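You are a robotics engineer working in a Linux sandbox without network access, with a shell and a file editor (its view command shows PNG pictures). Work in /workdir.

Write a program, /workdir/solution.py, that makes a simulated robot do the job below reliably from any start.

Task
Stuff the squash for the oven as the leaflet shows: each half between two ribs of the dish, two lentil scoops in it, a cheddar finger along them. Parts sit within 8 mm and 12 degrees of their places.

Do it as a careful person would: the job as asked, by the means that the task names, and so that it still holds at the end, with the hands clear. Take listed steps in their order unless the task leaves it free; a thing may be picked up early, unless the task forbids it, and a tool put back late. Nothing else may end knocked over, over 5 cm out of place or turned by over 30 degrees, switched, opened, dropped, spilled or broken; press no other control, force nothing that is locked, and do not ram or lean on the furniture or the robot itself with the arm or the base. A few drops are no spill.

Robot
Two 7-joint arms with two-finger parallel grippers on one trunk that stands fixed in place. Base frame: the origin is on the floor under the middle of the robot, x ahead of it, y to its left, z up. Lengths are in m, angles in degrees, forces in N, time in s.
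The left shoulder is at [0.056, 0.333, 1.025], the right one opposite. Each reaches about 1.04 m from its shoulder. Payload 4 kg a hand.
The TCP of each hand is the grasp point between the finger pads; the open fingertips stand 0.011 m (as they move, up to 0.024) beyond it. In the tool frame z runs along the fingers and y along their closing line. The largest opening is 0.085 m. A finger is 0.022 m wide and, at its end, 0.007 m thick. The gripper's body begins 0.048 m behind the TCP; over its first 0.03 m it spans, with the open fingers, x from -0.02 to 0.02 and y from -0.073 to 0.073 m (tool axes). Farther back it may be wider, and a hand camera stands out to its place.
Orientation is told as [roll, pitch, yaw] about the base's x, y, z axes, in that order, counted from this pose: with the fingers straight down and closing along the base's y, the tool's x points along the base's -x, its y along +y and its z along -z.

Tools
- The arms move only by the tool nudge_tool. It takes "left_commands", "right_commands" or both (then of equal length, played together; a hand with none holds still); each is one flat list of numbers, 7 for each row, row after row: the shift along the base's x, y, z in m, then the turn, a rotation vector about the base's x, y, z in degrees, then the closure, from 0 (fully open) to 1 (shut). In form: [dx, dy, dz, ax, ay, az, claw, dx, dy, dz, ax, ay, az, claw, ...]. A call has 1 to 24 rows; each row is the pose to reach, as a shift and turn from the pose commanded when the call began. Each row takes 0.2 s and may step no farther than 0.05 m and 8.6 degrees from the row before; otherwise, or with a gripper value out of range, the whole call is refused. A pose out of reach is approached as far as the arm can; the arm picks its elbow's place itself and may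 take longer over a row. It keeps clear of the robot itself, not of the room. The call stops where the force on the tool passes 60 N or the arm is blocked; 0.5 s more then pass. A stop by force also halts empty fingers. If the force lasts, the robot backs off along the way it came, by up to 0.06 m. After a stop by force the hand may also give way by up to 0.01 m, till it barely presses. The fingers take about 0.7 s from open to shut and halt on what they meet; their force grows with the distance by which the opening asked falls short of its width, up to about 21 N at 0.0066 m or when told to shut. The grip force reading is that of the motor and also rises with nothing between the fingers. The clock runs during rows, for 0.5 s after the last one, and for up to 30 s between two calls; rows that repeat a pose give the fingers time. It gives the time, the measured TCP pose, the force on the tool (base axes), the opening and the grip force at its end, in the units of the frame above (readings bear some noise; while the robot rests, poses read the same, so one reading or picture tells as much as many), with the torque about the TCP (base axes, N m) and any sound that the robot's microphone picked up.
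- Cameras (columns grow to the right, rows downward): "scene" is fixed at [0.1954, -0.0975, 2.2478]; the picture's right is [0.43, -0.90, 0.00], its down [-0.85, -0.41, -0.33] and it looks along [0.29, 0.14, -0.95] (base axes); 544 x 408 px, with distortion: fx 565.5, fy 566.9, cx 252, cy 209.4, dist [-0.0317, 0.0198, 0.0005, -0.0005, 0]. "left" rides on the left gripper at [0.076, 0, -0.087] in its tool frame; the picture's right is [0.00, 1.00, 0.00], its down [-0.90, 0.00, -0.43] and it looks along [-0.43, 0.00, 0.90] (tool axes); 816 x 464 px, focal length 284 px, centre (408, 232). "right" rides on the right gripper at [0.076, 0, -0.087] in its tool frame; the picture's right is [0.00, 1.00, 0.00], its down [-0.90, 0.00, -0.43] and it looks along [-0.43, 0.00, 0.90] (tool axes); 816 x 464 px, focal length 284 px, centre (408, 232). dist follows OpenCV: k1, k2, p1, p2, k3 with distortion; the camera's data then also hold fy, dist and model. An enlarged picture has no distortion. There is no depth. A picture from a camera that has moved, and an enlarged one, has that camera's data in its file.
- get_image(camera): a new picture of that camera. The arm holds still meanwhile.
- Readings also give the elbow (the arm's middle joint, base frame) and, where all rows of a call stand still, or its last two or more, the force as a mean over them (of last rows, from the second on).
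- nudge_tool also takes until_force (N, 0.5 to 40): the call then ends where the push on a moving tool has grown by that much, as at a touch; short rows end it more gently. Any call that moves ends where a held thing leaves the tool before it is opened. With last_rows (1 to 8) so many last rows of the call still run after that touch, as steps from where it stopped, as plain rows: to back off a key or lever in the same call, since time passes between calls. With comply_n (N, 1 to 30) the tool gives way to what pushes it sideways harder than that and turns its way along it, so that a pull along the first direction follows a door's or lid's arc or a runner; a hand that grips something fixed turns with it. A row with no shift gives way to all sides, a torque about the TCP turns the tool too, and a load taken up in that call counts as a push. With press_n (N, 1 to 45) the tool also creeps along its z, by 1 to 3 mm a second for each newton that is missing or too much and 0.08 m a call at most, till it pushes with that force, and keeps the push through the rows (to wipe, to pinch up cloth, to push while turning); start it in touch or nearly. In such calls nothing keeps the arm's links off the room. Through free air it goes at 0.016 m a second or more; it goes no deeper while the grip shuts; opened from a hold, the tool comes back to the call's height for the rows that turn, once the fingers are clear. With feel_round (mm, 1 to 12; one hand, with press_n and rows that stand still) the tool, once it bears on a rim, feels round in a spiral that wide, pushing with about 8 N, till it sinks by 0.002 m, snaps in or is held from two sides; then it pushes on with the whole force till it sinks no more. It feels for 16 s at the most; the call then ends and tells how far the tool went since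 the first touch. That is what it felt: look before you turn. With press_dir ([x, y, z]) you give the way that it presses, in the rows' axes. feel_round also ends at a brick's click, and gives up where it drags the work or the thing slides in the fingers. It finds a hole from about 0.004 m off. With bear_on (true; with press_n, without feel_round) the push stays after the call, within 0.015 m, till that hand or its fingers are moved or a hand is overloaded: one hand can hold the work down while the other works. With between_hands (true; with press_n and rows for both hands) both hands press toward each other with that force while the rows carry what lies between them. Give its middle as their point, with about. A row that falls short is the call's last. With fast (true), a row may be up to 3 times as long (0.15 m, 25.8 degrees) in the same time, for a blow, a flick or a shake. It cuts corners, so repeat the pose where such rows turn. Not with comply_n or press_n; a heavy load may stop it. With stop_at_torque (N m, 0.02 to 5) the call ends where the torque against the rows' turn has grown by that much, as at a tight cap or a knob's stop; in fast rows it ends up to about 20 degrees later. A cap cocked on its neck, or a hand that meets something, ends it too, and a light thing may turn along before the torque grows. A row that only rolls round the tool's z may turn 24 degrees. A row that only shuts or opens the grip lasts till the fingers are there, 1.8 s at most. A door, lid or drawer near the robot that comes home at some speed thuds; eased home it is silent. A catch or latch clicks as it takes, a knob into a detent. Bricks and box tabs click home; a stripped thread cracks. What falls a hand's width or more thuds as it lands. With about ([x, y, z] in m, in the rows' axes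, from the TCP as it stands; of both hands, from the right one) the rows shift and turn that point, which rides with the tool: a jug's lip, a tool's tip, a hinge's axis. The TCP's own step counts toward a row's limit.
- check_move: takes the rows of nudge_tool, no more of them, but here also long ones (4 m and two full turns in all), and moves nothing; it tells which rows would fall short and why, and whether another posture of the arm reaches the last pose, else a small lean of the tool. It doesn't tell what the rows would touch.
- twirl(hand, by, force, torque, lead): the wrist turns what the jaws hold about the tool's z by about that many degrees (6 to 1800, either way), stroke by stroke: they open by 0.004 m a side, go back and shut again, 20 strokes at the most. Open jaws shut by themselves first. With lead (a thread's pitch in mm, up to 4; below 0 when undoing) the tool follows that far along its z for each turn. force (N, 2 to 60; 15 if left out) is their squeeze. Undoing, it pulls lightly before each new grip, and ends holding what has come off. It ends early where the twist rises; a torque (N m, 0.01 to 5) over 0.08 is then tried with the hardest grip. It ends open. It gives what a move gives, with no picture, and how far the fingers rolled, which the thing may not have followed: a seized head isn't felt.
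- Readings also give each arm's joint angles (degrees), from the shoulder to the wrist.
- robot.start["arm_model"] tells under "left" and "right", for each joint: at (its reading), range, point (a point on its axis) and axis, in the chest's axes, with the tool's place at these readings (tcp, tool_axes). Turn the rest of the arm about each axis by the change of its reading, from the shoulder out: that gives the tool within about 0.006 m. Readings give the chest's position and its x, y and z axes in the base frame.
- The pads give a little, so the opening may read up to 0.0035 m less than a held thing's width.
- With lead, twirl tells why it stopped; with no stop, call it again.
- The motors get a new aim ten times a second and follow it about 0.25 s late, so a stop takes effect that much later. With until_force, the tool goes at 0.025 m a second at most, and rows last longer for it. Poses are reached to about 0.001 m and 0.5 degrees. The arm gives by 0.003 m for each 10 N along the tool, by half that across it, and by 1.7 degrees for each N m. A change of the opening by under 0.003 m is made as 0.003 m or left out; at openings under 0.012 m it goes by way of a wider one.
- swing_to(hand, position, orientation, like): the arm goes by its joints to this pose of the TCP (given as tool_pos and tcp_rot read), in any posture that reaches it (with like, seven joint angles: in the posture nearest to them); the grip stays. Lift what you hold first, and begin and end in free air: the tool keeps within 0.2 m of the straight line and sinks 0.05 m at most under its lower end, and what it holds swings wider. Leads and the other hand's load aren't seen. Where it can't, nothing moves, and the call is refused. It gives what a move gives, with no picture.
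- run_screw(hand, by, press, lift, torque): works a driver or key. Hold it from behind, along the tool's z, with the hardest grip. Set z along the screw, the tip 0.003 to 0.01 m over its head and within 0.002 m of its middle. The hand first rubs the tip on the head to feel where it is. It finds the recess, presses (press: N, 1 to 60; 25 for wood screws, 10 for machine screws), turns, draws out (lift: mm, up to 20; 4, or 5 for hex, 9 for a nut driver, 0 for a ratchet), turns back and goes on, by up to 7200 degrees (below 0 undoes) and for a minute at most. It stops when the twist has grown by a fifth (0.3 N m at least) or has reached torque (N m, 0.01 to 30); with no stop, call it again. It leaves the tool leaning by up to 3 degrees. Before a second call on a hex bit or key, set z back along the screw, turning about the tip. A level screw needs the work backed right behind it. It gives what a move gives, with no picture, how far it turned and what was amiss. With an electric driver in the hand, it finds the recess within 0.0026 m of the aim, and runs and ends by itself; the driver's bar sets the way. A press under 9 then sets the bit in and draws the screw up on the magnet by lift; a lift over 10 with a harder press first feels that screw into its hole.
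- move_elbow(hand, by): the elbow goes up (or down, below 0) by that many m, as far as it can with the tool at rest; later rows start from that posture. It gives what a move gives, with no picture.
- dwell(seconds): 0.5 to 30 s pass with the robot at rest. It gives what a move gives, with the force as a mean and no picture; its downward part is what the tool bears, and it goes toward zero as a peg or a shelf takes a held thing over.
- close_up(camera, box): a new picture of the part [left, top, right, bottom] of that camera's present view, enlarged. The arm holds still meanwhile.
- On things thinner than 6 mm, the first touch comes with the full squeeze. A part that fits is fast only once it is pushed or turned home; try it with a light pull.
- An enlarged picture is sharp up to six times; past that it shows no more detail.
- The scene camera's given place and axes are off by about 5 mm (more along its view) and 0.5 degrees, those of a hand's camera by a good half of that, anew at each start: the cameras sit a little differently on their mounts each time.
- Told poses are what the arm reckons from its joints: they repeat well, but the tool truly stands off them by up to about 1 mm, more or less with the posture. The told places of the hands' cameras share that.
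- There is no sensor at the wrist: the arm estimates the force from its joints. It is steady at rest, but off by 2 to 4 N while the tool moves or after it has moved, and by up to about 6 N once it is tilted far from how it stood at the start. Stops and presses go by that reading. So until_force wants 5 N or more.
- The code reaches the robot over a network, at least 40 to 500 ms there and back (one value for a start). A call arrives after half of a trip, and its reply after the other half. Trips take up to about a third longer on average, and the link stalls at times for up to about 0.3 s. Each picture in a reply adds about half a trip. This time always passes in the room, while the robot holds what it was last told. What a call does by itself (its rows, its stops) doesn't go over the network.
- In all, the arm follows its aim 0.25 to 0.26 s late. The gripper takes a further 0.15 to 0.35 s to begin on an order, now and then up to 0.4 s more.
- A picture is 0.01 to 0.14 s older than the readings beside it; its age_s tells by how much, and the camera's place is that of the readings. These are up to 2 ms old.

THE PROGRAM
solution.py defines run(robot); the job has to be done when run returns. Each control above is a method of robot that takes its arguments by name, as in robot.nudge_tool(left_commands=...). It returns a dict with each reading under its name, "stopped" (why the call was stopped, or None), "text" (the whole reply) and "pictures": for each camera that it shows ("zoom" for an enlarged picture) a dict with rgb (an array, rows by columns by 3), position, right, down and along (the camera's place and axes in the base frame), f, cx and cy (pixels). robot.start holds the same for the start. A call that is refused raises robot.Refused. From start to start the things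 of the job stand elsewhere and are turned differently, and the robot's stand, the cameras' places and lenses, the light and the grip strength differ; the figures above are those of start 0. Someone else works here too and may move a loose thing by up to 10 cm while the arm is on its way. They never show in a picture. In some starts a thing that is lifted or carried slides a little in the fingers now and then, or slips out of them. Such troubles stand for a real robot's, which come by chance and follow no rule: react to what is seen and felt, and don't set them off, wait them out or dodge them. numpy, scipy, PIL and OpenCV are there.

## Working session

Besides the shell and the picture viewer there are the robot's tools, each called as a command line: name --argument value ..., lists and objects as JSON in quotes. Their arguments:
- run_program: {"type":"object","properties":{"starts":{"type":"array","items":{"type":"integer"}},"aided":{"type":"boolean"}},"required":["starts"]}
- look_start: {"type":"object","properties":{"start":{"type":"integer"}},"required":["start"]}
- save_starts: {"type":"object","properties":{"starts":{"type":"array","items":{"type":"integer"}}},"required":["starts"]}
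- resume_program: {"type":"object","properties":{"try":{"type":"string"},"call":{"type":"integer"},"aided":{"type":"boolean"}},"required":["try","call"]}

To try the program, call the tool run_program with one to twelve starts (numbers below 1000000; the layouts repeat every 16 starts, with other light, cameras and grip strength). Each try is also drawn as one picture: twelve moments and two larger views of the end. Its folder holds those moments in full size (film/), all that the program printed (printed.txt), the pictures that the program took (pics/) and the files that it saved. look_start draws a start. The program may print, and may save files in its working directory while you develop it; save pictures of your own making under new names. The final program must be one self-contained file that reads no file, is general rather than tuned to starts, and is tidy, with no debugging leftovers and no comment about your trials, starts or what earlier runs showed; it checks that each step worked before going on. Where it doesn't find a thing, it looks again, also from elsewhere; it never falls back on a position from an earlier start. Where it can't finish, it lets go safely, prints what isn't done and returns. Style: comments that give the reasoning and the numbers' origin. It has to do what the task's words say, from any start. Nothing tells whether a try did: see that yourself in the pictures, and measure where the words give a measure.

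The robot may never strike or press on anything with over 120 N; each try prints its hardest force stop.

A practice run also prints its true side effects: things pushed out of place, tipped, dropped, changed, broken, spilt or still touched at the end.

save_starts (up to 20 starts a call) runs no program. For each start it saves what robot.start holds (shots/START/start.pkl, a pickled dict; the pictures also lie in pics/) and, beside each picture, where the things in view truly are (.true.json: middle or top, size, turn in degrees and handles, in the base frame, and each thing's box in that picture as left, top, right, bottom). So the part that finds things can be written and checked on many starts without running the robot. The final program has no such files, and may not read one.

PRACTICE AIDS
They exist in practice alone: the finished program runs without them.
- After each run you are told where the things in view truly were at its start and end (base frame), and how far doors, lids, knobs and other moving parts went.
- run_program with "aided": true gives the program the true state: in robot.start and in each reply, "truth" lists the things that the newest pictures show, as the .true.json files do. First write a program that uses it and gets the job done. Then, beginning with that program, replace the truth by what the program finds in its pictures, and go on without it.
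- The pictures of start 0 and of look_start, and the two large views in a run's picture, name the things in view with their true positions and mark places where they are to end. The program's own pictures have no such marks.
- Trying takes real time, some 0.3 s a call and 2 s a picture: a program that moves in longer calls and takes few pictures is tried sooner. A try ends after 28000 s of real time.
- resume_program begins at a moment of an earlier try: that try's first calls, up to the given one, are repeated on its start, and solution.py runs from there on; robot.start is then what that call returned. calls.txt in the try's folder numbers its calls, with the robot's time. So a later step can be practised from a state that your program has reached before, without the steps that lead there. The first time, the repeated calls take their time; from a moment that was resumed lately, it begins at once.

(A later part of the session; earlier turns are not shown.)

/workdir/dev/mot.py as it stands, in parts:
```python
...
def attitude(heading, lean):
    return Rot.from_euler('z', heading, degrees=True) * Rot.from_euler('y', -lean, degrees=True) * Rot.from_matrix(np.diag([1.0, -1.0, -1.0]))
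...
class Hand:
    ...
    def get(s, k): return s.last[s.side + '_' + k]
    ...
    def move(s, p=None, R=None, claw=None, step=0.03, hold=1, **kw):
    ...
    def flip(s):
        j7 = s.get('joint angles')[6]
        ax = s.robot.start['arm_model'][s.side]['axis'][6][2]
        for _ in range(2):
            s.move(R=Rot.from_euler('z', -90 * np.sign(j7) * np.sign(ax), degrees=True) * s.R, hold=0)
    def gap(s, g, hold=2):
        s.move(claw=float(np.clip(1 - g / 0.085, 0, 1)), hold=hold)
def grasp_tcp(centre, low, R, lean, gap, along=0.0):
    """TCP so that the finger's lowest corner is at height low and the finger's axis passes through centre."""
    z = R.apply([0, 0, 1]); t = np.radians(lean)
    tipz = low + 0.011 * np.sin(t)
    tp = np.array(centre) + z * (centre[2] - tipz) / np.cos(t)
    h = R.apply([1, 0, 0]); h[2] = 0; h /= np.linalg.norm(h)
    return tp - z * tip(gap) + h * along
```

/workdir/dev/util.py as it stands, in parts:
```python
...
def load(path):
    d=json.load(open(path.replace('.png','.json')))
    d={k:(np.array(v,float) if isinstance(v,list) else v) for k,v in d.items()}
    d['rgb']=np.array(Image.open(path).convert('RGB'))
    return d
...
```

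View /tmp/a.png

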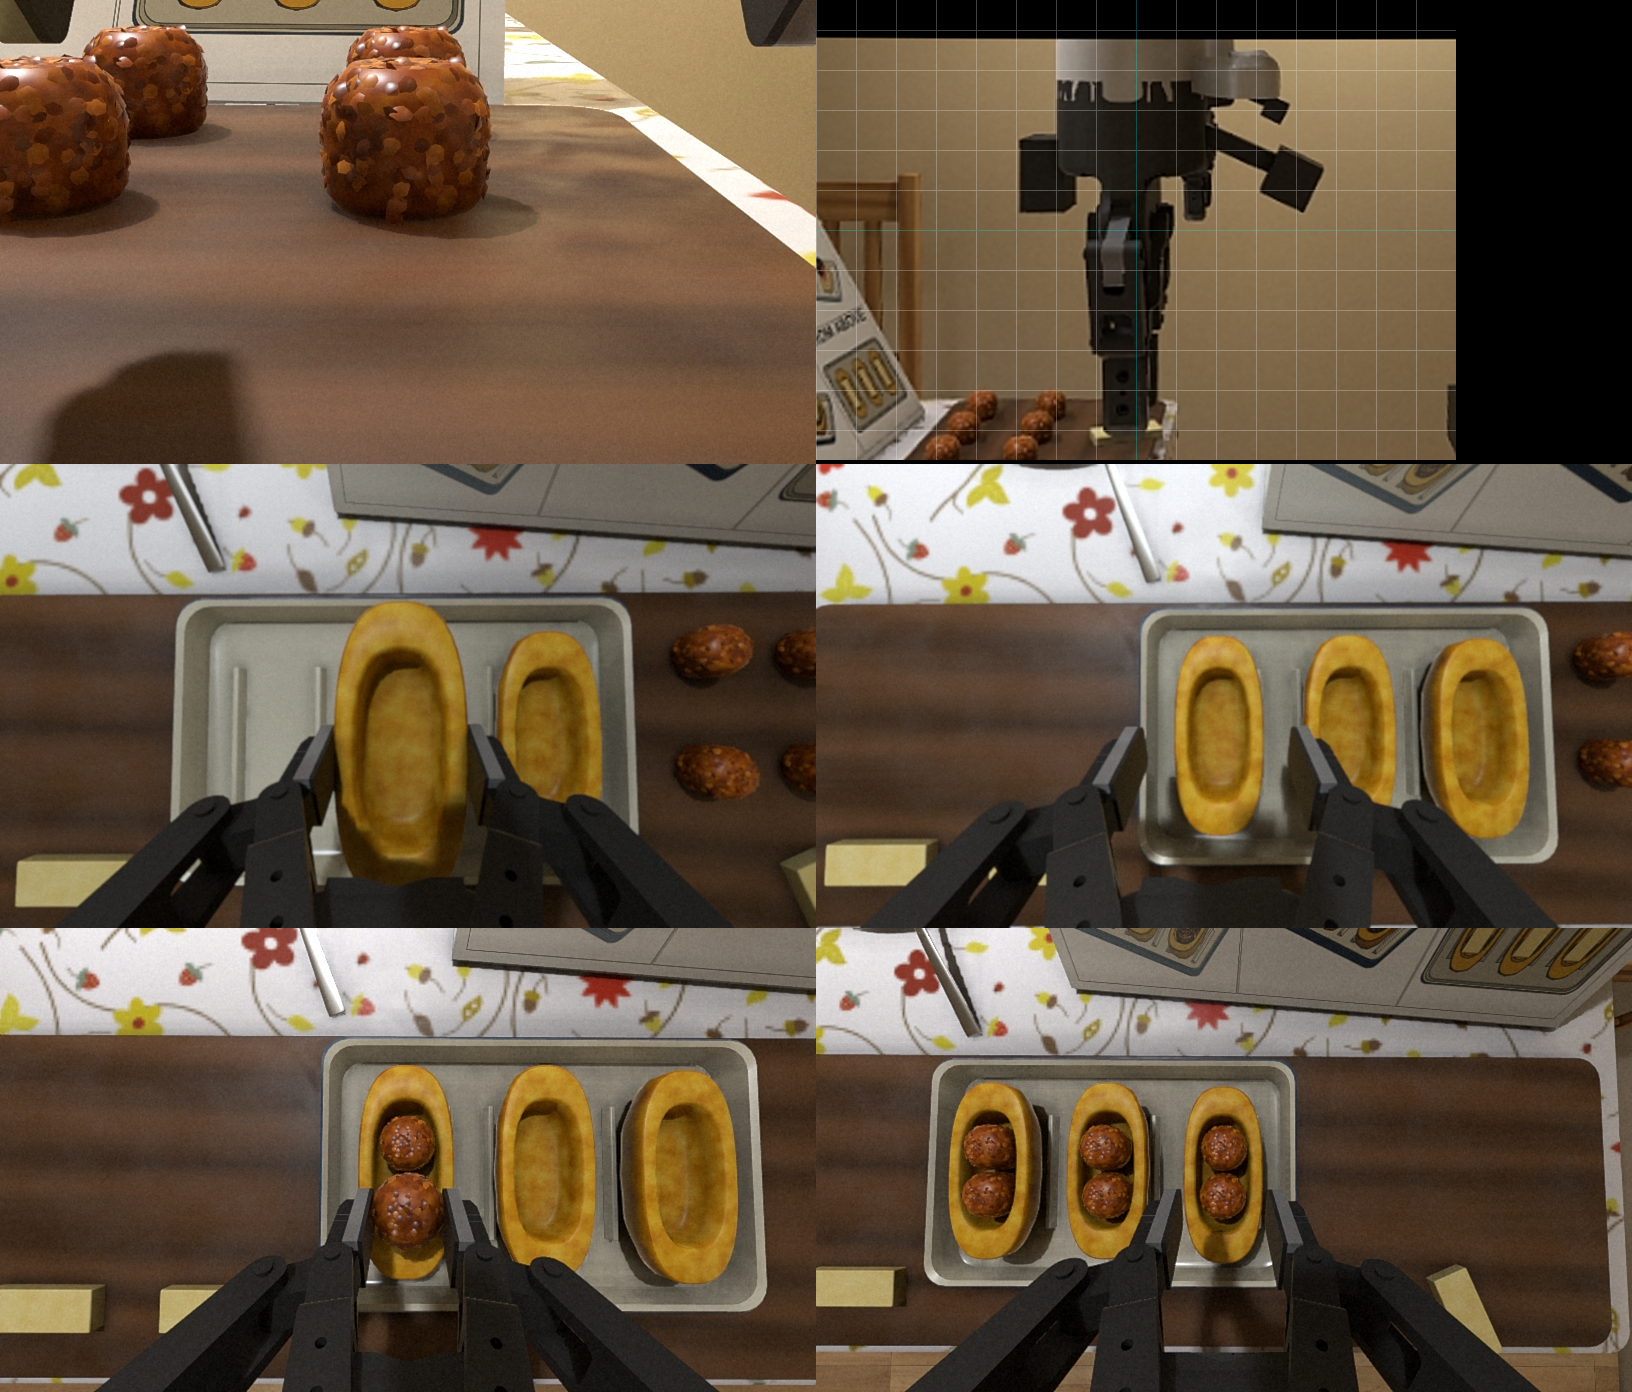

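```bash
cd /workdir && cat > dev/e3.py <<'EOF'
class Log:
    def __init__(s, robot):
        s.r=robot; s.start=robot.start; s.out=[]; s.tag=''; s.Refused=robot.Refused
    def __getattr__(s, k):
        f=getattr(s.r,k)
        def g(**kw):
            r=f(**kw); q=dict(r); q['call']=k; q['tag']=s.tag; s.out.append(q); return r
        return g
def run(robot):
    robot=Log(robot)
    try: job(robot)
    finally: pickle.dump(robot.out,open('out.pkl','wb'))
def job(robot):
    def pic(h, tag):
        robot.tag=tag; r = robot.get_image(camera=h.side); robot.tag=''; return r['truth']
    L, R = Hand(robot,'left'), Hand(robot,'right')
    T=[]
    for h,sg in ((L,1),(R,-1)):
        h.flip()
        h.move([0.46,0.3*sg,1.05], attitude(0,30), claw=0)
    for h in (L,R):
        for t in pic(h,'survey'):
            if not any(np.linalg.norm(np.array(t['centre'])-u['centre'])<0.004 and t['name']==u['name'] for u in T): T.append(t)
    robot.tag='fingers'
    for h in (L,R): robot.close_up(camera=h.side, box=[250,230,566,410])
    R.move([0.46,-0.45,1.0])
    def near(T,k,c):
        return min([t for t in T if k in t['name']], key=lambda t:np.linalg.norm(np.array(t['centre'][:2])-c[:2]))
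    dish=near(T,'dish',np.zeros(2))['centre']
    def carry(h,k,c,to,lean,low,mid,opn,ask,width,seat,clear,heading=0):
        for attempt in range(3):
            A=attitude(heading,lean)
            h.move(h.p+[0,0,max(0,0.88-h.p[2])])
            P = grasp_tcp([c[0],c[1],0.76+mid], 0.84, A, lean, width); P[:2]=grasp_tcp([c[0],c[1],0.76+mid], 0.76+low, A, lean, width)[:2]
            h.move(P, A, claw=1-opn/0.085)
            t=near(pic(h,'hover '+k),k,np.array(c))
            if np.linalg.norm(np.array(t['centre'][:2])-c[:2])>0.004:
                print('MOVED',k,c,t); c=t['centre']
                if k=='cheddar': heading=(t['yaw']+90+90)%180-90
                continue
            z0=t['foot_top_z'][0]
            P = grasp_tcp([c[0],c[1],z0+mid], z0+low, A, lean, width)
            h.move(P, step=0.012, hold=0); h.gap(ask,3); g=(h.get('finger_gap'),h.get('finger_force'))
            h.move(P+[0,0,clear-z0], step=0.015, hold=0)
            B=attitude(0,lean)
            Q=grasp_tcp([to[0],to[1],seat+mid], seat+low, B, lean, width)
            h.move([Q[0],Q[1],h.p[2]],B, step=0.025)
            T=pic(h,'held '+k); t=near(T,k,np.array(to))
            print(k,'grip',g,(h.get('finger_gap'),h.get('finger_force')),'off',np.round(1000*(np.array([*t['centre'][:2],t['foot_top_z'][0]])-[to[0],to[1],clear])),t['yaw'],t['tilt'],h.get('joint angles'))
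            if h.get('finger_force')<0.6:
                print('LOST',[(t['centre'],t['yaw'],t['tilt']) for t in T if k in t['name']]); h.gap(opn); pic(h,'lost '+k); return
            h.move(Q, step=0.008, hold=0); h.gap(width+0.008); h.move(Q+[0,0,0.06], step=0.015)
            t=near(pic(h,'after '+k),k,np.array(to)); print('   placed',np.round(1000*(np.array([*t['centre'][:2],t['foot_top_z'][0]])-[to[0],to[1],seat])),t['yaw'],t['tilt'])
            return
    for i,c in enumerate(sorted([t['centre'] for t in T if 'half' in t['name']], key=lambda c:c[1])):
        carry(L,'half',c,[dish[0],dish[1]+(i-1)*0.0825],30,0.012,0.023,0.07,0.0535,0.056,0.766,0.803)
    L.move([0.5,0.45,0.95])
    for i,c in enumerate(sorted([t['centre'] for t in T if 'scoop' in t['name']], key=lambda c:(-c[1],c[0]))):
        carry(R,'scoop',c,[dish[0]+(0.017 if i%2==0 else -0.017), dish[1]+(1-i//2)*0.0825],30,0.008,0.016,0.044,0.0295,0.031,0.7895,0.812)
    for i,t in enumerate(sorted([t for t in T if 'chedd' in t['name']], key=lambda t:t['centre'][1])):
        h=R if i==0 else L
        if i==1: R.move([0.5,-0.45,0.95])
        hd=(t['yaw']+90+90)%180-90
        if abs(hd)>80: hd=abs(hd)*(1 if i==0 else -1)
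        carry(h,'cheddar',t['centre'],[dish[0], dish[1]+(i-1)*0.0825],18,0.0015,0.006,0.042,0.0265,0.028,0.8048,0.824,hd)
    L.move([0.5,0.2,0.98],attitude(0,30)); pic(L,'end')
EOF
cat dev/mot.py dev/e3.py > solution.py
```

```text
(no output)
```

run_program --starts '[0,1,2,3,5,6]' --aided true

```text
start 0: the program ran to its end; ended at 222 s after 153 calls; force stops 0; side effects: none; picture: runs/006_start0/film.png
truly, at the start (base frame, m): hollow squash half middle [0.712, 0.455, 0.775], turned -90.0 degrees; lentil stuffing scoop middle [0.747, -0.095, 0.773], turned -90.0 degrees; lentil stuffing scoop middle [0.68, -0.077, 0.773], turned -76.0 degrees; cheddar finger middle [0.602, 0.425, 0.765], turned 0.0 degrees; hollow squash half middle [0.712, 0.372, 0.775], turned -90.0 degrees; lentil stuffing scoop middle [0.756, -0.155, 0.773], turned -68.0 degrees; lentil stuffing scoop middle [0.672, -0.165, 0.773], turned -90.0 degrees; cheddar finger middle [0.602, 0.31, 0.765], turned 0.0 degrees; hollow squash half middle [0.712, 0.289, 0.775], turned -90.0 degrees; lentil stuffing scoop middle [0.747, -0.235, 0.773], turned -90.0 degrees; lentil stuffing scoop middle [0.672, -0.235, 0.773], turned -90.0 degrees; cheddar finger middle [0.602, -0.165, 0.765], turned 0.0 degrees; walnut carving board middle [0.672, 0.1, 0.755], turned -90.0 degrees; ribbed oven dish middle [0.694, 0.1, 0.773], turned -90.0 degrees
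truly, at the end (base frame, m): hollow squash half middle [0.694, 0.183, 0.78], turned -90.0 degrees; lentil stuffing scoop middle [0.677, 0.183, 0.79], turned -90.0 degrees; cheddar finger middle [0.694, 0.183, 0.809], turned 90.0 degrees; hollow squash half middle [0.695, 0.101, 0.78], turned -90.0 degrees; lentil stuffing scoop middle [0.726, -0.203, 0.775], turned 38.0 degrees; lentil stuffing scoop middle [0.671, 0.101, 0.79], turned -84.0 degrees; cheddar finger middle [0.695, 0.1, 0.801], turned 92.0 degrees; hollow squash half middle [0.694, 0.018, 0.78], turned -90.0 degrees; lentil stuffing scoop middle [0.742, -0.261, 0.775], turned 6.0 degrees; lentil stuffing scoop middle [0.689, -0.118, 0.773], turned -89.0 degrees; cheddar finger middle [0.691, 0.018, 0.792], turned -91.0 degrees; walnut carving board middle [0.672, 0.1, 0.755], turned -90.0 degrees; ribbed oven dish middle [0.694, 0.1, 0.773], turned -90.0 degrees
half grip (0.056, 6.0) (0.056, 6.2) off [0. 0. 0.] -90.0 0 [26.5, 50.1, -12.7, 78.5, 47.9, 34.9, -68.4]
   placed [ 0.  0. -1.] -90.0 0
half grip (0.056, 5.8) (0.056, 6.3) off [1. 1. 0.] -90.0 0 [20.1, 45.6, -9.6, 88.2, 47.4, 26.3, -64.5]
   placed [ 1.  1. -1.] -90.0 0
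half grip (0.056, 6.1) (0.056, 5.5) off [0. 1. 0.] -90.0 0 [12.8, 42.4, -6.9, 95.0, 43.7, 18.6, -55.4]
   placed [ 0.  1. -1.] -90.0 0
scoop grip (0.0371, 1.0) (0.0304, 1.9) off [ 0.  1. -1.] -76.0 0 [51.3, 70.8, 22.6, 29.4, 0.3, 60.2, -47.8]
   placed [  0.   1. -12.] -75.0 0
scoop grip (0.0311, 3.8) (0.0311, 3.0) off [0. 1. 0.] -90.0 0 [55.6, 65.8, 23.9, 41.6, 0.7, 54.1, -49.8]
   placed [  0.   1. -12.] -90.0 0
scoop grip (0.0339, 1.5) (0.029, 0.1) off [  0.  83. -35.] -75.0 0 [50.3, 60.0, 22.7, 55.3, 0.4, 43.7, -42.8]
LOST [([0.677, 0.183, 0.79], -90.0, 0), ([0.711, 0.183, 0.79], -75.0, 0), ([0.728, -0.2, 0.773], 13.0, 180), ([0.672, -0.165, 0.773], -90.0, 0), ([0.747, -0.235, 0.773], -90.0, 0), ([0.672, -0.235, 0.773], -90.0, 0)]
scoop grip (0.0311, 3.1) (0.0311, 3.2) off [-1.  1.  0.] -90.0 0 [54.7, 56.9, 25.3, 63.3, -0.8, 40.1, -44.0]
   placed [  2.   2. -12.] -84.0 0
scoop grip (0.0311, 3.1) (0.0297, 0.1) off [-32.  84. -35.] -84.0 0 [40.6, 46.7, 20.7, 85.5, -1.2, 23.2, -28.7]
LOST [([0.677, 0.183, 0.79], -90.0, 0), ([0.711, 0.183, 0.79], -75.0, 0), ([0.728, -0.2, 0.773], 13.0, 180), ([0.679, 0.102, 0.79], -84.0, 0), ([0.747, -0.235, 0.773], -90.0, 0), ([0.689, -0.118, 0.773], -89.0, 0)]
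scoop grip (0.0311, 3.0) (0.029, 0.0) off [  2.  84. -35.] -84.0 0 [15.5, 44.8, 8.8, 87.1, -1.6, 19.0, -9.5]
LOST [([0.677, 0.183, 0.79], -90.0, 0), ([0.711, 0.183, 0.79], -75.0, 0), ([0.726, -0.203, 0.775], 38.0, 88), ([0.679, 0.102, 0.79], -84.0, 0), ([0.744, -0.264, 0.776], 53.0, 100), ([0.689, -0.118, 0.773], -89.0, 0)]
cheddar grip (0.028, 2.9) (0.028, 2.9) off [-1.  0. -5.] -90.0 2 [36.8, 55.0, 8.6, 57.7, 3.4, 52.5, -34.5]
   placed [ -3.   0. -28.] -91.0 16
cheddar grip (0.028, 1.9) (0.028, 2.5) off [ 1.  0. -1.] 90.0 1 [10.7, 50.2, -25.2, 73.3, 37.2, 47.6, -47.2]
   placed [  1.   0. -28.] 92.0 34
cheddar grip (0.028, 2.2) (0.028, 1.9) off [1. 1. 1.] 90.0 0 [1.7, 47.1, -25.2, 80.3, 35.9, 42.6, -40.6]
   placed [ 0.  1. -1.] 90.0 0

start 1: the program ran to its end; ended at 304 s after 159 calls; force stops 0; side effects: none; picture: runs/006_start1/film.png
truly, at the start (base frame, m): hollow squash half middle [0.712, 0.255, 0.775], turned -90.0 degrees; lentil stuffing scoop middle [0.747, -0.295, 0.773], turned -90.0 degrees; lentil stuffing scoop middle [0.66, -0.308, 0.773], turned 34.0 degrees; cheddar finger middle [0.602, 0.225, 0.765], turned 0.0 degrees; hollow squash half middle [0.712, 0.172, 0.775], turned -90.0 degrees; lentil stuffing scoop middle [0.754, -0.346, 0.773], turned 129.0 degrees; lentil stuffing scoop middle [0.672, -0.365, 0.773], turned -90.0 degrees; cheddar finger middle [0.589, 0.104, 0.765], turned -114.0 degrees; hollow squash half middle [0.712, 0.089, 0.775], turned -90.0 degrees; lentil stuffing scoop middle [0.735, -0.429, 0.773], turned -157.0 degrees; lentil stuffing scoop middle [0.672, -0.435, 0.773], turned -90.0 degrees; cheddar finger middle [0.602, -0.365, 0.765], turned 0.0 degrees; walnut carving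 board middle [0.672, -0.1, 0.755], turned -90.0 degrees; ribbed oven dish middle [0.694, -0.1, 0.773], turned -90.0 degrees; squash leaflet middle [0.943, -0.29, 0.883], turned -85.0 degrees
truly, at the end (base frame, m): hollow squash half middle [0.694, -0.017, 0.78], turned -90.0 degrees; lentil stuffing scoop middle [0.714, -0.018, 0.79], turned -85.0 degrees; lentil stuffing scoop middle [0.678, -0.019, 0.79], turned 35.0 degrees; cheddar finger middle [0.693, -0.017, 0.809], turned 90.0 degrees; hollow squash half middle [0.695, -0.099, 0.78], turned -90.0 degrees; lentil stuffing scoop middle [0.71, -0.099, 0.79], turned 129.0 degrees; lentil stuffing scoop middle [0.676, -0.101, 0.79], turned -86.0 degrees; cheddar finger middle [0.694, -0.1, 0.809], turned -90.0 degrees; hollow squash half middle [0.695, -0.183, 0.78], turned -90.0 degrees; lentil stuffing scoop middle [0.709, -0.184, 0.79], turned -150.0 degrees; lentil stuffing scoop middle [0.678, -0.183, 0.79], turned -90.0 degrees; cheddar finger middle [0.694, -0.184, 0.809], turned -90.0 degrees; cream side plate middle [0.708, 0.46, 0.76], turned -17.0 degrees; walnut carving board middle [0.672, -0.1, 0.755], turned -90.0 degrees; ribbed oven dish middle [0.694, -0.1, 0.773], turned -90.0 degrees
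half grip (0.056, 5.5) (0.056, 5.4) off [ 1.  1. -1.] -90.0 0 [48.5, 68.3, 5.0, 35.4, 20.3, 56.9, -55.7]
   placed [ 1. -1. -1.] -90.0 0
half grip (0.056, 5.0) (0.056, 5.2) off [0. 0. 0.] -90.0 0 [45.2, 58.0, 7.1, 58.9, 20.6, 42.3, -55.3]
   placed [ 1.  1. -1.] -90.0 0
half grip (0.056, 5.3) (0.056, 4.3) off [0. 1. 0.] -90.0 0 [41.4, 51.6, 10.1, 74.0, 18.2, 31.6, -50.4]
   placed [ 0.  1. -1.] -90.0 0
scoop grip (0.0312, 3.5) (0.0312, 3.0) off [-1. -0. -1.] -92.0 1 [48.0, 52.1, 29.6, 76.5, -13.2, 29.8, -24.2]
   placed [  3.  -0. -12.] -85.0 0
scoop grip (0.0312, 2.8) (0.0312, 3.0) off [ 0. -0. -1.] 34.0 1 [53.1, 49.8, 33.3, 83.8, -17.2, 26.7, -22.0]
   placed [  1.  -1. -12.] 35.0 0
scoop grip (0.0392, 0.1) (0.0308, 2.4) off [ 0. -1.  0.] 129.0 0 [41.3, 47.5, 27.9, 86.3, -18.5, 22.8, -11.3]
   placed [ -1.   1. -12.] 129.0 0
scoop grip (0.0312, 3.4) (0.0312, 3.1) off [ 0. -1. -2.] -87.0 2 [46.1, 45.3, 31.6, 93.2, -24.3, 20.0, -7.0]
   placed [ -1.  -1. -12.] -86.0 0
scoop grip (0.0388, 0.1) (0.0308, 2.6) off [ 0. -1.  0.] -157.0 0 [32.2, 44.1, 25.3, 93.0, -27.5, 18.3, 6.2]
   placed [ -3.  -1. -12.] -151.0 0
scoop grip (0.0312, 3.6) (0.0312, 3.5) off [ 0. -1. -1.] -90.0 0 [35.7, 41.4, 27.5, 99.9, -33.7, 15.2, 11.7]
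   placed [  1.  -1. -12.] -90.0 0
cheddar grip (0.028, 2.1) (0.028, 2.0) off [-1. -1.  0.] -90.0 0 [30.9, 46.0, 27.7, 81.7, -23.9, 39.8, 2.5]
   placed [ 0. -2. -1.] -90.0 0
cheddar grip (0.028, 2.8) (0.028, 3.4) off [ 1.  0. -1.] -90.0 0 [38.1, 63.3, -3.4, 39.4, 16.4, 63.8, -44.5]
   placed [ 0.  0. -1.] -90.0 0
cheddar grip (0.028, 2.1) (0.028, 2.5) off [-1.  1.  0.] 90.0 0 [33.1, 55.0, -0.1, 57.7, 12.4, 52.9, -39.4]
   placed [-1.  1. -1.] 90.0 0

start 2: the program crashed; ended at 21 s after 11 calls; force stops 0; side effects: none; picture: runs/006_start2/film.png
truly, at the start (base frame, m): hollow squash half middle [0.662, 0.355, 0.775], turned -90.0 degrees; lentil stuffing scoop middle [0.703, -0.214, 0.773], turned 85.0 degrees; lentil stuffing scoop middle [0.622, -0.195, 0.773], turned -90.0 degrees; cheddar finger middle [0.552, 0.325, 0.765], turned 0.0 degrees; hollow squash half middle [0.662, 0.272, 0.775], turned -90.0 degrees; lentil stuffing scoop middle [0.697, -0.265, 0.773], turned -90.0 degrees; lentil stuffing scoop middle [0.622, -0.265, 0.773], turned -90.0 degrees; cheddar finger middle [0.552, 0.21, 0.765], turned 0.0 degrees; hollow squash half middle [0.662, 0.189, 0.775], turned -90.0 degrees; lentil stuffing scoop middle [0.697, -0.335, 0.773], turned -90.0 degrees; lentil stuffing scoop middle [0.622, -0.335, 0.773], turned -90.0 degrees; cheddar finger middle [0.552, -0.265, 0.765], turned 0.0 degrees; walnut carving board middle [0.622, 0.0, 0.755], turned -90.0 degrees; ribbed oven dish middle [0.644, 0.0, 0.773], turned -90.0 degrees; squash leaflet middle [0.864, -0.166, 0.883], turned -90.0 degrees
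truly, at the end (base frame, m): hollow squash half middle [0.662, 0.355, 0.775], turned -90.0 degrees; lentil stuffing scoop middle [0.703, -0.214, 0.773], turned 85.0 degrees; lentil stuffing scoop middle [0.622, -0.195, 0.773], turned -90.0 degrees; cheddar finger middle [0.552, 0.325, 0.765], turned 0.0 degrees; hollow squash half middle [0.662, 0.272, 0.775], turned -90.0 degrees; lentil stuffing scoop middle [0.697, -0.265, 0.773], turned -90.0 degrees; lentil stuffing scoop middle [0.622, -0.265, 0.773], turned -90.0 degrees; cheddar finger middle [0.552, 0.21, 0.765], turned 0.0 degrees; hollow squash half middle [0.662, 0.189, 0.775], turned -90.0 degrees; lentil stuffing scoop middle [0.697, -0.335, 0.773], turned -90.0 degrees; lentil stuffing scoop middle [0.622, -0.335, 0.773], turned -90.0 degrees; cheddar finger middle [0.552, -0.265, 0.765], turned 0.0 degrees; cream side plate middle [0.657, 0.55, 0.76], turned 4.0 degrees
Traceback (most recent call last):
  File "solution.py", line 58, in run
    try: job(robot)
         ~~~^^^^^^^
  File "solution.py", line 76, in job
    dish=near(T,'dish',np.zeros(2))['centre']
         ~~~~^^^^^^^^^^^^^^^^^^^^^^
  File "solution.py", line 75, in near
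    return min([t for t in T if k in t['name']], key=lambda t:np.linalg.norm(np.array(t['centre'][:2])-c[:2]))
ValueError: min() iterable argument is empty

start 3: the program ran to its end; ended at 266 s after 159 calls; force stops 0; side effects: none; picture: runs/006_start3/film.png
truly, at the start (base frame, m): hollow squash half middle [0.612, 0.355, 0.775], turned -90.0 degrees; lentil stuffing scoop middle [0.647, -0.195, 0.773], turned -90.0 degrees; lentil stuffing scoop middle [0.572, -0.195, 0.773], turned -90.0 degrees; cheddar finger middle [0.485, 0.319, 0.765], turned -4.0 degrees; hollow squash half middle [0.612, 0.272, 0.775], turned -90.0 degrees; lentil stuffing scoop middle [0.647, -0.265, 0.773], turned -90.0 degrees; lentil stuffing scoop middle [0.572, -0.265, 0.773], turned -90.0 degrees; cheddar finger middle [0.49, 0.22, 0.765], turned -38.0 degrees; hollow squash half middle [0.612, 0.189, 0.775], turned -90.0 degrees; lentil stuffing scoop middle [0.647, -0.335, 0.773], turned -90.0 degrees; lentil stuffing scoop middle [0.561, -0.326, 0.773], turned 115.0 degrees; cheddar finger middle [0.5, -0.278, 0.765], turned 167.0 degrees; ribbed oven dish middle [0.594, 0.0, 0.773], turned -90.0 degrees; walnut carving board middle [0.572, 0.0, 0.755], turned -90.0 degrees; dinner fork middle [0.805, 0.167, 0.772], turned 19.0 degrees; cream side plate middle [0.598, 0.543, 0.76], turned 0.0 degrees
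truly, at the end (base frame, m): hollow squash half middle [0.594, 0.082, 0.78], turned -90.0 degrees; lentil stuffing scoop middle [0.577, 0.083, 0.79], turned -90.0 degrees; lentil stuffing scoop middle [0.612, 0.083, 0.79], turned -89.0 degrees; cheddar finger middle [0.592, 0.082, 0.809], turned 89.0 degrees; hollow squash half middle [0.594, 0.0, 0.78], turned -90.0 degrees; lentil stuffing scoop middle [0.577, 0.0, 0.79], turned -90.0 degrees; lentil stuffing scoop middle [0.611, 0.0, 0.79], turned -90.0 degrees; cheddar finger middle [0.593, 0.0, 0.809], turned -91.0 degrees; hollow squash half middle [0.594, -0.083, 0.78], turned -90.0 degrees; lentil stuffing scoop middle [0.578, -0.082, 0.79], turned -90.0 degrees; lentil stuffing scoop middle [0.61, -0.083, 0.79], turned 116.0 degrees; cheddar finger middle [0.594, -0.083, 0.809], turned 90.0 degrees; ribbed oven dish middle [0.594, 0.0, 0.773], turned -90.0 degrees; walnut carving board middle [0.572, 0.0, 0.755], turned -90.0 degrees; dinner fork middle [0.805, 0.167, 0.772], turned 19.0 degrees; cream side plate middle [0.598, 0.543, 0.76], turned 0.0 degrees
half grip (0.0559, 7.6) (0.0559, 7.4) off [ 0. -1. -1.] -90.0 0 [57.9, 48.8, 18.2, 82.0, 16.4, 31.0, -60.7]
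   placed [ 0. -1. -1.] -90.0 0
half grip (0.0559, 7.8) (0.0559, 7.6) off [-1.  0.  0.] -90.0 0 [55.2, 43.5, 22.1, 95.4, 12.9, 20.7, -52.9]
   placed [ 0.  0. -1.] -90.0 0
half grip (0.0559, 7.3) (0.0559, 7.7) off [ 0. -1.  0.] -90.0 0 [49.5, 39.3, 23.8, 105.9, 6.9, 11.9, -40.2]
   placed [ 0. -1. -1.] -90.0 0
scoop grip (0.0312, 4.0) (0.0312, 4.0) off [ 0. -1.  0.] -90.0 0 [72.4, 56.6, 50.7, 80.0, -32.9, 36.4, -23.4]
   placed [  1.   1. -12.] -89.0 0
scoop grip (0.0307, 4.7) (0.0307, 4.1) off [ 0.  1. -1.] -90.0 0 [77.6, 55.3, 53.1, 85.6, -34.6, 34.9, -23.2]
   placed [  0.   1. -12.] -90.0 0
scoop grip (0.0312, 4.2) (0.0312, 3.8) off [-1.  0. -1.] -90.0 0 [69.5, 51.1, 50.5, 93.3, -40.4, 28.1, -7.8]
   placed [  0.   0. -12.] -90.0 0
scoop grip (0.0307, 4.5) (0.0307, 5.2) off [0. 0. 0.] -90.0 0 [75.3, 50.3, 54.1, 98.8, -44.5, 27.2, -5.6]
   placed [  0.   0. -12.] -90.0 0
scoop grip (0.0307, 3.6) (0.0307, 3.8) off [1. 1. 0.] 116.0 0 [59.5, 43.5, 42.0, 103.4, -39.4, 18.2, 2.1]
   placed [ -2.  -1. -12.] 116.0 0
scoop grip (0.0307, 5.0) (0.0307, 4.7) off [1. 1. 0.] -90.0 0 [65.3, 42.3, 45.9, 109.2, -46.7, 16.8, 7.7]
   placed [  1.   1. -12.] -90.0 0
cheddar grip (0.0281, 4.3) (0.0281, 3.6) off [ 1. -1.  0.] 90.0 0 [56.4, 44.6, 44.8, 94.0, -36.7, 39.0, 1.0]
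   placed [ 0. -1. -1.] 90.0 0
cheddar grip (0.0281, 3.1) (0.0281, 2.9) off [ 0.  0. -1.] -91.0 0 [45.2, 43.6, 13.8, 83.0, 1.8, 39.7, -37.4]
   placed [-1.  0. -1.] -91.0 0
cheddar grip (0.0281, 3.2) (0.0281, 3.2) off [-1. -1. -1.] 89.0 0 [40.6, 38.9, 17.4, 93.5, -4.6, 32.8, -24.7]
   placed [-2. -1. -1.] 89.0 0

start 5: the program ran to its end; ended at 245 s after 159 calls; force stops 0; side effects: none; picture: runs/006_start5/film.png
truly, at the start (base frame, m): hollow squash half middle [0.712, 0.255, 0.775], turned -90.0 degrees; lentil stuffing scoop middle [0.747, -0.295, 0.773], turned -90.0 degrees; lentil stuffing scoop middle [0.666, -0.309, 0.773], turned -96.0 degrees; cheddar finger middle [0.583, 0.217, 0.765], turned 161.0 degrees; hollow squash half middle [0.712, 0.172, 0.775], turned -90.0 degrees; lentil stuffing scoop middle [0.747, -0.365, 0.773], turned -90.0 degrees; lentil stuffing scoop middle [0.672, -0.365, 0.773], turned -90.0 degrees; cheddar finger middle [0.588, 0.11, 0.765], turned -89.0 degrees; hollow squash half middle [0.712, 0.089, 0.775], turned -90.0 degrees; lentil stuffing scoop middle [0.747, -0.435, 0.773], turned -90.0 degrees; lentil stuffing scoop middle [0.672, -0.435, 0.773], turned -90.0 degrees; cheddar finger middle [0.602, -0.365, 0.765], turned 0.0 degrees; walnut carving board middle [0.672, -0.1, 0.755], turned -90.0 degrees; ribbed oven dish middle [0.694, -0.1, 0.773], turned -90.0 degrees
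truly, at the end (base frame, m): hollow squash half middle [0.694, -0.018, 0.78], turned -90.0 degrees; lentil stuffing scoop middle [0.709, -0.016, 0.79], turned -91.0 degrees; lentil stuffing scoop middle [0.677, -0.018, 0.79], turned -99.0 degrees; cheddar finger middle [0.694, -0.018, 0.809], turned 90.0 degrees; hollow squash half middle [0.694, -0.1, 0.78], turned -90.0 degrees; lentil stuffing scoop middle [0.677, -0.099, 0.79], turned -90.0 degrees; lentil stuffing scoop middle [0.71, -0.099, 0.79], turned -90.0 degrees; cheddar finger middle [0.695, -0.101, 0.809], turned -90.0 degrees; hollow squash half middle [0.694, -0.182, 0.78], turned -90.0 degrees; lentil stuffing scoop middle [0.677, -0.183, 0.79], turned -90.0 degrees; lentil stuffing scoop middle [0.711, -0.183, 0.79], turned -90.0 degrees; cheddar finger middle [0.693, -0.183, 0.809], turned -90.0 degrees; walnut carving board middle [0.672, -0.1, 0.755], turned -90.0 degrees; cream side plate middle [0.745, 0.448, 0.76], turned -10.0 degrees; ribbed oven dish middle [0.694, -0.1, 0.773], turned -90.0 degrees
half grip (0.056, 4.7) (0.056, 5.2) off [ 0. -1. -1.] -90.0 0 [49.9, 68.4, 10.2, 35.3, 14.9, 56.7, -54.0]
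   placed [ 0.  1. -1.] -90.0 0
half grip (0.056, 4.6) (0.056, 4.3) off [0. 0. 0.] -90.0 0 [47.3, 58.3, 12.1, 58.8, 14.7, 41.9, -52.1]
   placed [ 0.  0. -1.] -90.0 0
half grip (0.056, 4.5) (0.056, 4.1) off [ 1.  1. -1.] -90.0 0 [43.2, 51.8, 13.6, 73.9, 13.4, 31.3, -47.0]
   placed [ 0. -0. -1.] -90.0 0
scoop grip (0.0314, 3.4) (0.0314, 3.6) off [0. 1. 0.] -90.0 0 [41.0, 50.2, 15.8, 76.1, 7.9, 29.4, -39.4]
   placed [ -3.   2. -12.] -91.0 0
scoop grip (0.0314, 2.9) (0.0314, 2.0) off [ 1.  1. -1.] -96.0 0 [46.6, 47.8, 21.5, 83.3, 2.5, 25.8, -37.2]
   placed [  0.  -0. -12.] -99.0 0
scoop grip (0.0314, 2.8) (0.0314, 2.7) off [1. 0. 0.] -90.0 0 [35.3, 46.1, 17.4, 85.9, 0.7, 21.9, -26.5]
   placed [ -1.   1. -12.] -90.0 0
scoop grip (0.0314, 2.3) (0.0314, 2.6) off [0. 0. 0.] -90.0 0 [39.9, 43.4, 21.2, 92.9, -3.1, 18.4, -24.8]
   placed [  0.   1. -12.] -90.0 0
scoop grip (0.0314, 4.1) (0.0314, 3.3) off [0. 1. 0.] -90.0 0 [26.0, 42.9, 14.9, 92.6, -5.3, 16.6, -12.7]
   placed [  0.  -1. -12.] -90.0 0
scoop grip (0.0314, 2.2) (0.0314, 2.8) off [ 0. -1.  0.] -90.0 0 [29.1, 40.0, 17.2, 99.6, -8.4, 13.1, -10.7]
   placed [  0.  -1. -12.] -90.0 0
cheddar grip (0.0282, 2.9) (0.0282, 2.1) off [-1. -1.  0.] -90.0 0 [19.4, 44.2, 7.0, 81.1, -0.2, 37.5, -14.7]
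   placed [-1. -1. -1.] -90.0 0
cheddar grip (0.0282, 1.9) (0.0282, 2.4) off [0. 0. 0.] -90.0 1 [38.6, 63.5, -1.4, 38.9, 14.1, 64.1, -43.6]
   placed [ 1. -1. -1.] -90.0 0
cheddar grip (0.0282, 1.8) (0.0282, 1.7) off [0. 1. 1.] 90.0 0 [30.7, 55.2, -5.2, 57.3, 17.2, 53.6, -41.8]
   placed [ 0. -0. -1.] 90.0 0

start 6: the program ran to its end; ended at 230 s after 159 calls; force stops 0; side effects: none; picture: runs/006_start6/film.png
truly, at the start (base frame, m): hollow squash half middle [0.712, 0.305, 0.775], turned -90.0 degrees; lentil stuffing scoop middle [0.747, -0.245, 0.773], turned -90.0 degrees; lentil stuffing scoop middle [0.672, -0.245, 0.773], turned -90.0 degrees; cheddar finger middle [0.589, 0.263, 0.765], turned 38.0 degrees; hollow squash half middle [0.712, 0.222, 0.775], turned -90.0 degrees; lentil stuffing scoop middle [0.747, -0.315, 0.773], turned -90.0 degrees; lentil stuffing scoop middle [0.672, -0.315, 0.773], turned -90.0 degrees; cheddar finger middle [0.602, 0.16, 0.765], turned 0.0 degrees; hollow squash half middle [0.712, 0.139, 0.775], turned -90.0 degrees; lentil stuffing scoop middle [0.747, -0.385, 0.773], turned -90.0 degrees; lentil stuffing scoop middle [0.672, -0.385, 0.773], turned -90.0 degrees; cheddar finger middle [0.597, -0.297, 0.765], turned -86.0 degrees; walnut carving board middle [0.672, -0.05, 0.755], turned -90.0 degrees; ribbed oven dish middle [0.694, -0.05, 0.773], turned -90.0 degrees
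truly, at the end (base frame, m): hollow squash half middle [0.694, 0.033, 0.78], turned -90.0 degrees; lentil stuffing scoop middle [0.678, 0.032, 0.79], turned -91.0 degrees; lentil stuffing scoop middle [0.717, 0.032, 0.79], turned -90.0 degrees; cheddar finger middle [0.694, 0.033, 0.809], turned 90.0 degrees; hollow squash half middle [0.695, -0.049, 0.78], turned -90.0 degrees; lentil stuffing scoop middle [0.678, -0.051, 0.79], turned -91.0 degrees; lentil stuffing scoop middle [0.712, -0.051, 0.79], turned -90.0 degrees; cheddar finger middle [0.693, -0.05, 0.809], turned 90.0 degrees; hollow squash half middle [0.694, -0.132, 0.78], turned -90.0 degrees; lentil stuffing scoop middle [0.678, -0.133, 0.79], turned -90.0 degrees; lentil stuffing scoop middle [0.712, -0.133, 0.79], turned -92.0 degrees; cheddar finger middle [0.694, -0.133, 0.809], turned -90.0 degrees; walnut carving board middle [0.672, -0.05, 0.755], turned -90.0 degrees; ribbed oven dish middle [0.694, -0.05, 0.773], turned -90.0 degrees; cream side plate middle [0.728, 0.507, 0.76], turned 13.0 degrees
half grip (0.0561, 9.7) (0.0561, 9.4) off [ 0. -1.  0.] -90.0 0 [48.2, 61.8, 10.6, 50.6, 15.5, 47.5, -53.4]
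   placed [ 0.  1. -1.] -90.0 0
half grip (0.0561, 9.1) (0.0561, 9.7) off [1. 0. 0.] -90.0 0 [44.3, 54.1, 11.6, 68.2, 15.7, 35.7, -50.4]
   placed [ 1.  1. -1.] -90.0 0
half grip (0.0561, 8.9) (0.0561, 9.4) off [-1.  1. -1.] -90.0 0 [39.4, 48.7, 13.1, 80.9, 13.5, 26.4, -43.7]
   placed [ 0.  1. -1.] -90.0 0
scoop grip (0.0309, 3.8) (0.0309, 3.9) off [ 0. -1.  0.] -90.0 0 [48.9, 54.7, 25.9, 68.7, -5.5, 34.7, -34.2]
   placed [  6.  -1. -12.] -90.0 0
scoop grip (0.0309, 3.0) (0.0309, 3.5) off [ 0. -2.  0.] -91.0 0 [53.2, 52.0, 28.2, 76.1, -6.2, 31.4, -35.1]
   placed [  1.  -1. -12.] -91.0 0
scoop grip (0.0309, 3.0) (0.0309, 3.0) off [ 1. -1.  0.] -90.0 0 [43.0, 49.4, 24.3, 80.5, -7.4, 26.5, -25.2]
   placed [  1.  -1. -12.] -90.0 0
scoop grip (0.0309, 3.2) (0.0309, 3.2) off [ 0. -1. -1.] -91.0 0 [48.0, 47.0, 28.1, 87.4, -11.4, 23.4, -23.3]
   placed [  1.  -1. -12.] -91.0 0
scoop grip (0.0309, 3.2) (0.0309, 3.4) off [ 1. -2.  0.] -90.0 0 [35.9, 45.5, 23.1, 89.1, -13.5, 20.0, -11.8]
   placed [  1.  -1. -12.] -92.0 0
scoop grip (0.0315, 0.1) (0.0291, 0.8) off [ 1. -2.  0.] -90.0 0 [39.5, 42.7, 25.3, 96.1, -16.4, 16.6, -10.0]
   placed [  1.  -1. -12.] -90.0 0
cheddar grip (0.0279, 3.8) (0.0279, 3.5) off [ 0. -1.  1.] -90.0 0 [32.6, 47.3, 23.0, 77.3, -16.7, 41.6, -8.2]
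   placed [ 0. -1. -1.] -90.0 0
cheddar grip (0.0279, 3.7) (0.0279, 3.8) off [ 0.  0. -1.] 90.0 0 [34.3, 58.3, -3.1, 50.4, 15.3, 57.8, -42.1]
   placed [-1.  0. -1.] 90.0 0
cheddar grip (0.0276, 6.6) (0.0279, 3.6) off [ 0. -1. -1.] 90.0 0 [28.2, 51.6, -2.1, 65.1, 14.0, 48.5, -37.2]
   placed [ 0.  1. -1.] 90.0 0
```

```bash
cd /workdir; python3 -c "
import pickle,numpy as np
for s in (0,1,3,5,6):
    o=pickle.load(open(f'runs/006_start{s}/out.pkl','rb'))
    for i,r in enumerate(o):
        ex=[l for l in r['text'].split('\n') if not any(l.startswith(k) for k in ('left_','right_','chest','time','taken')) and 'allow a turn' not in l and 'times' not in l]
        if r['stopped'] or ex: print(s,i,r['stopped'],ex)
o=pickle.load(open('runs/006_start0/out.pkl','rb'))
for i,r in enumerate(o):
    if 70<i<118 and r['call']=='nudge_tool':
        p=np.array(r['right_tool_pos'])
        t=[t for t in r['truth'] if 'scoop' in t['name']]
        t=min(t,key=lambda t:np.linalg.norm(p-t['centre'])) if t else None
        print(i,r['time'],p,r['right_finger_gap'],r['right_finger_force'],t and (t['centre'],t['tilt']))
"
```

```text
0 52 stopped in row 4 (right hand): the held thing left the tool; the commanded pose is now the measured one ['stopped in row 4 (right hand): the held thing left the tool; the commanded pose is now the measured one']
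0 76 stopped in row 4 (right hand): the held thing left the tool; the commanded pose is now the measured one ['stopped in row 4 (right hand): the held thing left the tool; the commanded pose is now the measured one']
0 100 stopped in row 8 (right hand): the held thing left the tool; the commanded pose is now the measured one ['stopped in row 8 (right hand): the held thing left the tool; the commanded pose is now the measured one']
0 110 stopped in row 1 (right hand): the held thing left the tool; the commanded pose is now the measured one ['stopped in row 1 (right hand): the held thing left the tool; the commanded pose is now the measured one']
1 76 stopped in row 4 (right hand): the held thing left the tool; the commanded pose is now the measured one ['stopped in row 4 (right hand): the held thing left the tool; the commanded pose is now the measured one']
6 112 stopped in row 4 (right hand): the held thing left the tool; the commanded pose is now the measured one ['stopped in row 4 (right hand): the held thing left the tool; the commanded pose is now the measured one']
72 109.0 [0.6667 0.1824 0.8836] 0.0388 0.0 ([0.677, 0.183, 0.79], 0)
73 112.1 [ 0.7456 -0.1554  0.8668] 0.0441 0.0 ([0.756, -0.155, 0.773], 0)
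75 114.0 [ 0.746  -0.1551  0.7943] 0.0441 0.0 ([0.756, -0.155, 0.773], 0)
76 116.5 [ 0.7459 -0.1553  0.7945] 0.0339 1.5 ([0.756, -0.155, 0.773], 0)
77 118.4 [ 0.7458 -0.1554  0.846 ] 0.029 0.1 ([0.728, -0.2, 0.773], 180)
78 121.3 [0.7003 0.0997 0.8456] 0.029 0.1 ([0.711, 0.183, 0.79], 0)
80 123.0 [0.7    0.1    0.8461] 0.0441 0.0 ([0.711, 0.183, 0.79], 0)
82 124.3 [0.7001 0.0998 0.8797] 0.0441 0.0 ([0.711, 0.183, 0.79], 0)
83 126.8 [ 0.6614 -0.1655  0.8659] 0.0441 0.1 ([0.672, -0.165, 0.773], 0)
85 128.7 [ 0.6617 -0.1654  0.7941] 0.0441 0.0 ([0.672, -0.165, 0.773], 0)
86 130.6 [ 0.6615 -0.1655  0.794 ] 0.0311 3.1 ([0.672, -0.165, 0.774], 0)
87 132.0 [ 0.6612 -0.1652  0.8458] 0.0311 3.6 ([0.672, -0.165, 0.826], 0)
88 134.9 [0.6664 0.1004 0.8459] 0.0311 3.2 ([0.676, 0.101, 0.825], 0)
90 136.2 [0.6665 0.1    0.8229] 0.0311 3.7 ([0.676, 0.101, 0.802], 2)
91 137.8 [0.6664 0.1    0.823 ] 0.0388 0.1 ([0.679, 0.102, 0.79], 0)
92 139.5 [0.6663 0.1001 0.8836] 0.0388 0.0 ([0.679, 0.102, 0.79], 0)
94 140.6 [0.6662 0.1001 0.8832] 0.0388 0.0 ([0.679, 0.102, 0.79], 0)
95 143.7 [ 0.6612 -0.2348  0.8658] 0.0448 0.1 ([0.672, -0.235, 0.773], 0)
97 145.6 [ 0.6618 -0.235   0.7938] 0.0448 0.1 ([0.672, -0.235, 0.773], 0)
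98 147.3 [ 0.6617 -0.2349  0.7939] 0.0311 3.1 ([0.672, -0.234, 0.774], 0)
99 148.7 [ 0.6615 -0.2345  0.8463] 0.0311 3.0 ([0.672, -0.234, 0.826], 0)
100 150.7 [ 0.6871 -0.0707  0.8453] 0.0297 0.1 ([0.689, -0.118, 0.773], 0)
102 152.3 [ 0.6871 -0.0707  0.8454] 0.0448 0.0 ([0.689, -0.118, 0.773], 0)
104 153.6 [ 0.6867 -0.0712  0.88  ] 0.0448 0.1 ([0.689, -0.118, 0.773], 0)
105 155.7 [ 0.7365 -0.2351  0.8662] 0.0448 0.0 ([0.747, -0.235, 0.773], 0)
107 157.6 [ 0.7417 -0.2372  0.8033] 0.0465 0.1 ([0.747, -0.236, 0.773], 0)
108 159.3 [ 0.7366 -0.2356  0.7941] 0.0311 3.0 ([0.747, -0.235, 0.773], 0)
109 160.7 [ 0.7368 -0.2348  0.8467] 0.029 0.0 ([0.726, -0.203, 0.775], 88)
110 161.0 [ 0.7369 -0.2348  0.8463] 0.029 0.0 ([0.742, -0.264, 0.776], 99)
112 162.7 [ 0.7365 -0.2348  0.846 ] 0.0444 0.0 ([0.742, -0.261, 0.775], 88)
114 163.9 [ 0.7368 -0.2348  0.8805] 0.0444 0.0 ([0.742, -0.261, 0.775], 88)
115 167.3 [ 0.6018 -0.1727  0.866 ] 0.0413 0.1 ([0.689, -0.118, 0.773], 0)
117 169.4 [ 0.6015 -0.172   0.7875] 0.0413 0.0 ([0.689, -0.118, 0.773], 0)
```

```bash
cd /workdir && cat > dev/e4.py <<'EOF'
def run(robot):
    R = Hand(robot,'right'); R.flip(); R.move([0.46,-0.3,1.05], attitude(0,30), claw=0)
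    T = robot.get_image(camera='right')['truth']
    def near(T,c): return min([t for t in T if 'scoop' in t['name']], key=lambda t:np.linalg.norm(np.array(t['centre'][:2])-c[:2]))
    f=open('log.txt','w')
    for c,low,lean in (([0.754,-0.346],0.008,30),([0.735,-0.429],0.008,30),([0.672,-0.365],0.008,30),([0.754,-0.346],0.003,30),([0.672,-0.435],0.011,15)):
        c=np.array(near(T,np.array(c))['centre']); A=attitude(0,lean)
        P = grasp_tcp([c[0],c[1],0.776], 0.76+low, A, lean, 0.031)
        R.move(P+[0,0,0.06], A, claw=1-0.044/0.085); robot.get_image(camera='right'); R.move(P, step=0.012)
        for opn,ask in ((0.044,0.0295),)*4+((0.036,0.0295),)*4+((0.044,0.028),)*2:
            R.gap(opn,0); t0=R.last['time']; R.gap(ask,3); a=(round(R.last['time']-t0,1),R.get('finger_gap'),R.get('finger_force'),'STOP' if R.last['stopped'] else '')
            R.gap(ask,3); t=near(R.last['truth'],c)
            print(low,lean,opn,ask,a,R.get('finger_gap'),R.get('finger_force'),'STOP' if R.last['stopped'] else '',t['centre'],t['yaw'],t['tilt'],file=f)
        R.gap(0.044); R.move(P+[0,0,0.06]); T=R.last['truth']
EOF
cat dev/mot.py dev/e4.py > solution.py
```

```text
(no output)
```

run_program --starts '[1]' --aided true

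```text
start 1: the program ran to its end; ended at 329 s after 179 calls; force stops 0; side effects: none; picture: runs/007_start1/film.png
truly, at the start (base frame, m): hollow squash half middle [0.712, 0.255, 0.775], turned -90.0 degrees; lentil stuffing scoop middle [0.747, -0.295, 0.773], turned -90.0 degrees; lentil stuffing scoop middle [0.66, -0.308, 0.773], turned 34.0 degrees; cheddar finger middle [0.602, 0.225, 0.765], turned 0.0 degrees; hollow squash half middle [0.712, 0.172, 0.775], turned -90.0 degrees; lentil stuffing scoop middle [0.754, -0.346, 0.773], turned 129.0 degrees; lentil stuffing scoop middle [0.672, -0.365, 0.773], turned -90.0 degrees; cheddar finger middle [0.589, 0.104, 0.765], turned -114.0 degrees; hollow squash half middle [0.712, 0.089, 0.775], turned -90.0 degrees; lentil stuffing scoop middle [0.735, -0.429, 0.773], turned -157.0 degrees; lentil stuffing scoop middle [0.672, -0.435, 0.773], turned -90.0 degrees; cheddar finger middle [0.602, -0.365, 0.765], turned 0.0 degrees; walnut carving board middle [0.672, -0.1, 0.755], turned -90.0 degrees; ribbed oven dish middle [0.694, -0.1, 0.773], turned -90.0 degrees; squash leaflet middle [0.943, -0.29, 0.883], turned -85.0 degrees
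truly, at the end (base frame, m): hollow squash half middle [0.712, 0.255, 0.775], turned -90.0 degrees; lentil stuffing scoop middle [0.747, -0.295, 0.773], turned -90.0 degrees; lentil stuffing scoop middle [0.66, -0.308, 0.773], turned 34.0 degrees; cheddar finger middle [0.602, 0.225, 0.765], turned 0.0 degrees; hollow squash half middle [0.712, 0.172, 0.775], turned -90.0 degrees; lentil stuffing scoop middle [0.754, -0.347, 0.773], turned 130.0 degrees; lentil stuffing scoop middle [0.673, -0.366, 0.773], turned -90.0 degrees; cheddar finger middle [0.589, 0.104, 0.765], turned -114.0 degrees; hollow squash half middle [0.712, 0.089, 0.775], turned -90.0 degrees; lentil stuffing scoop middle [0.735, -0.43, 0.773], turned -156.0 degrees; lentil stuffing scoop middle [0.673, -0.435, 0.773], turned -90.0 degrees; cheddar finger middle [0.602, -0.365, 0.765], turned 0.0 degrees; squash leaflet middle [0.943, -0.29, 0.883], turned -85.0 degrees; ribbed oven dish middle [0.694, -0.1, 0.773], turned -90.0 degrees; walnut carving board middle [0.672, -0.1, 0.755], turned -90.0 degrees
```

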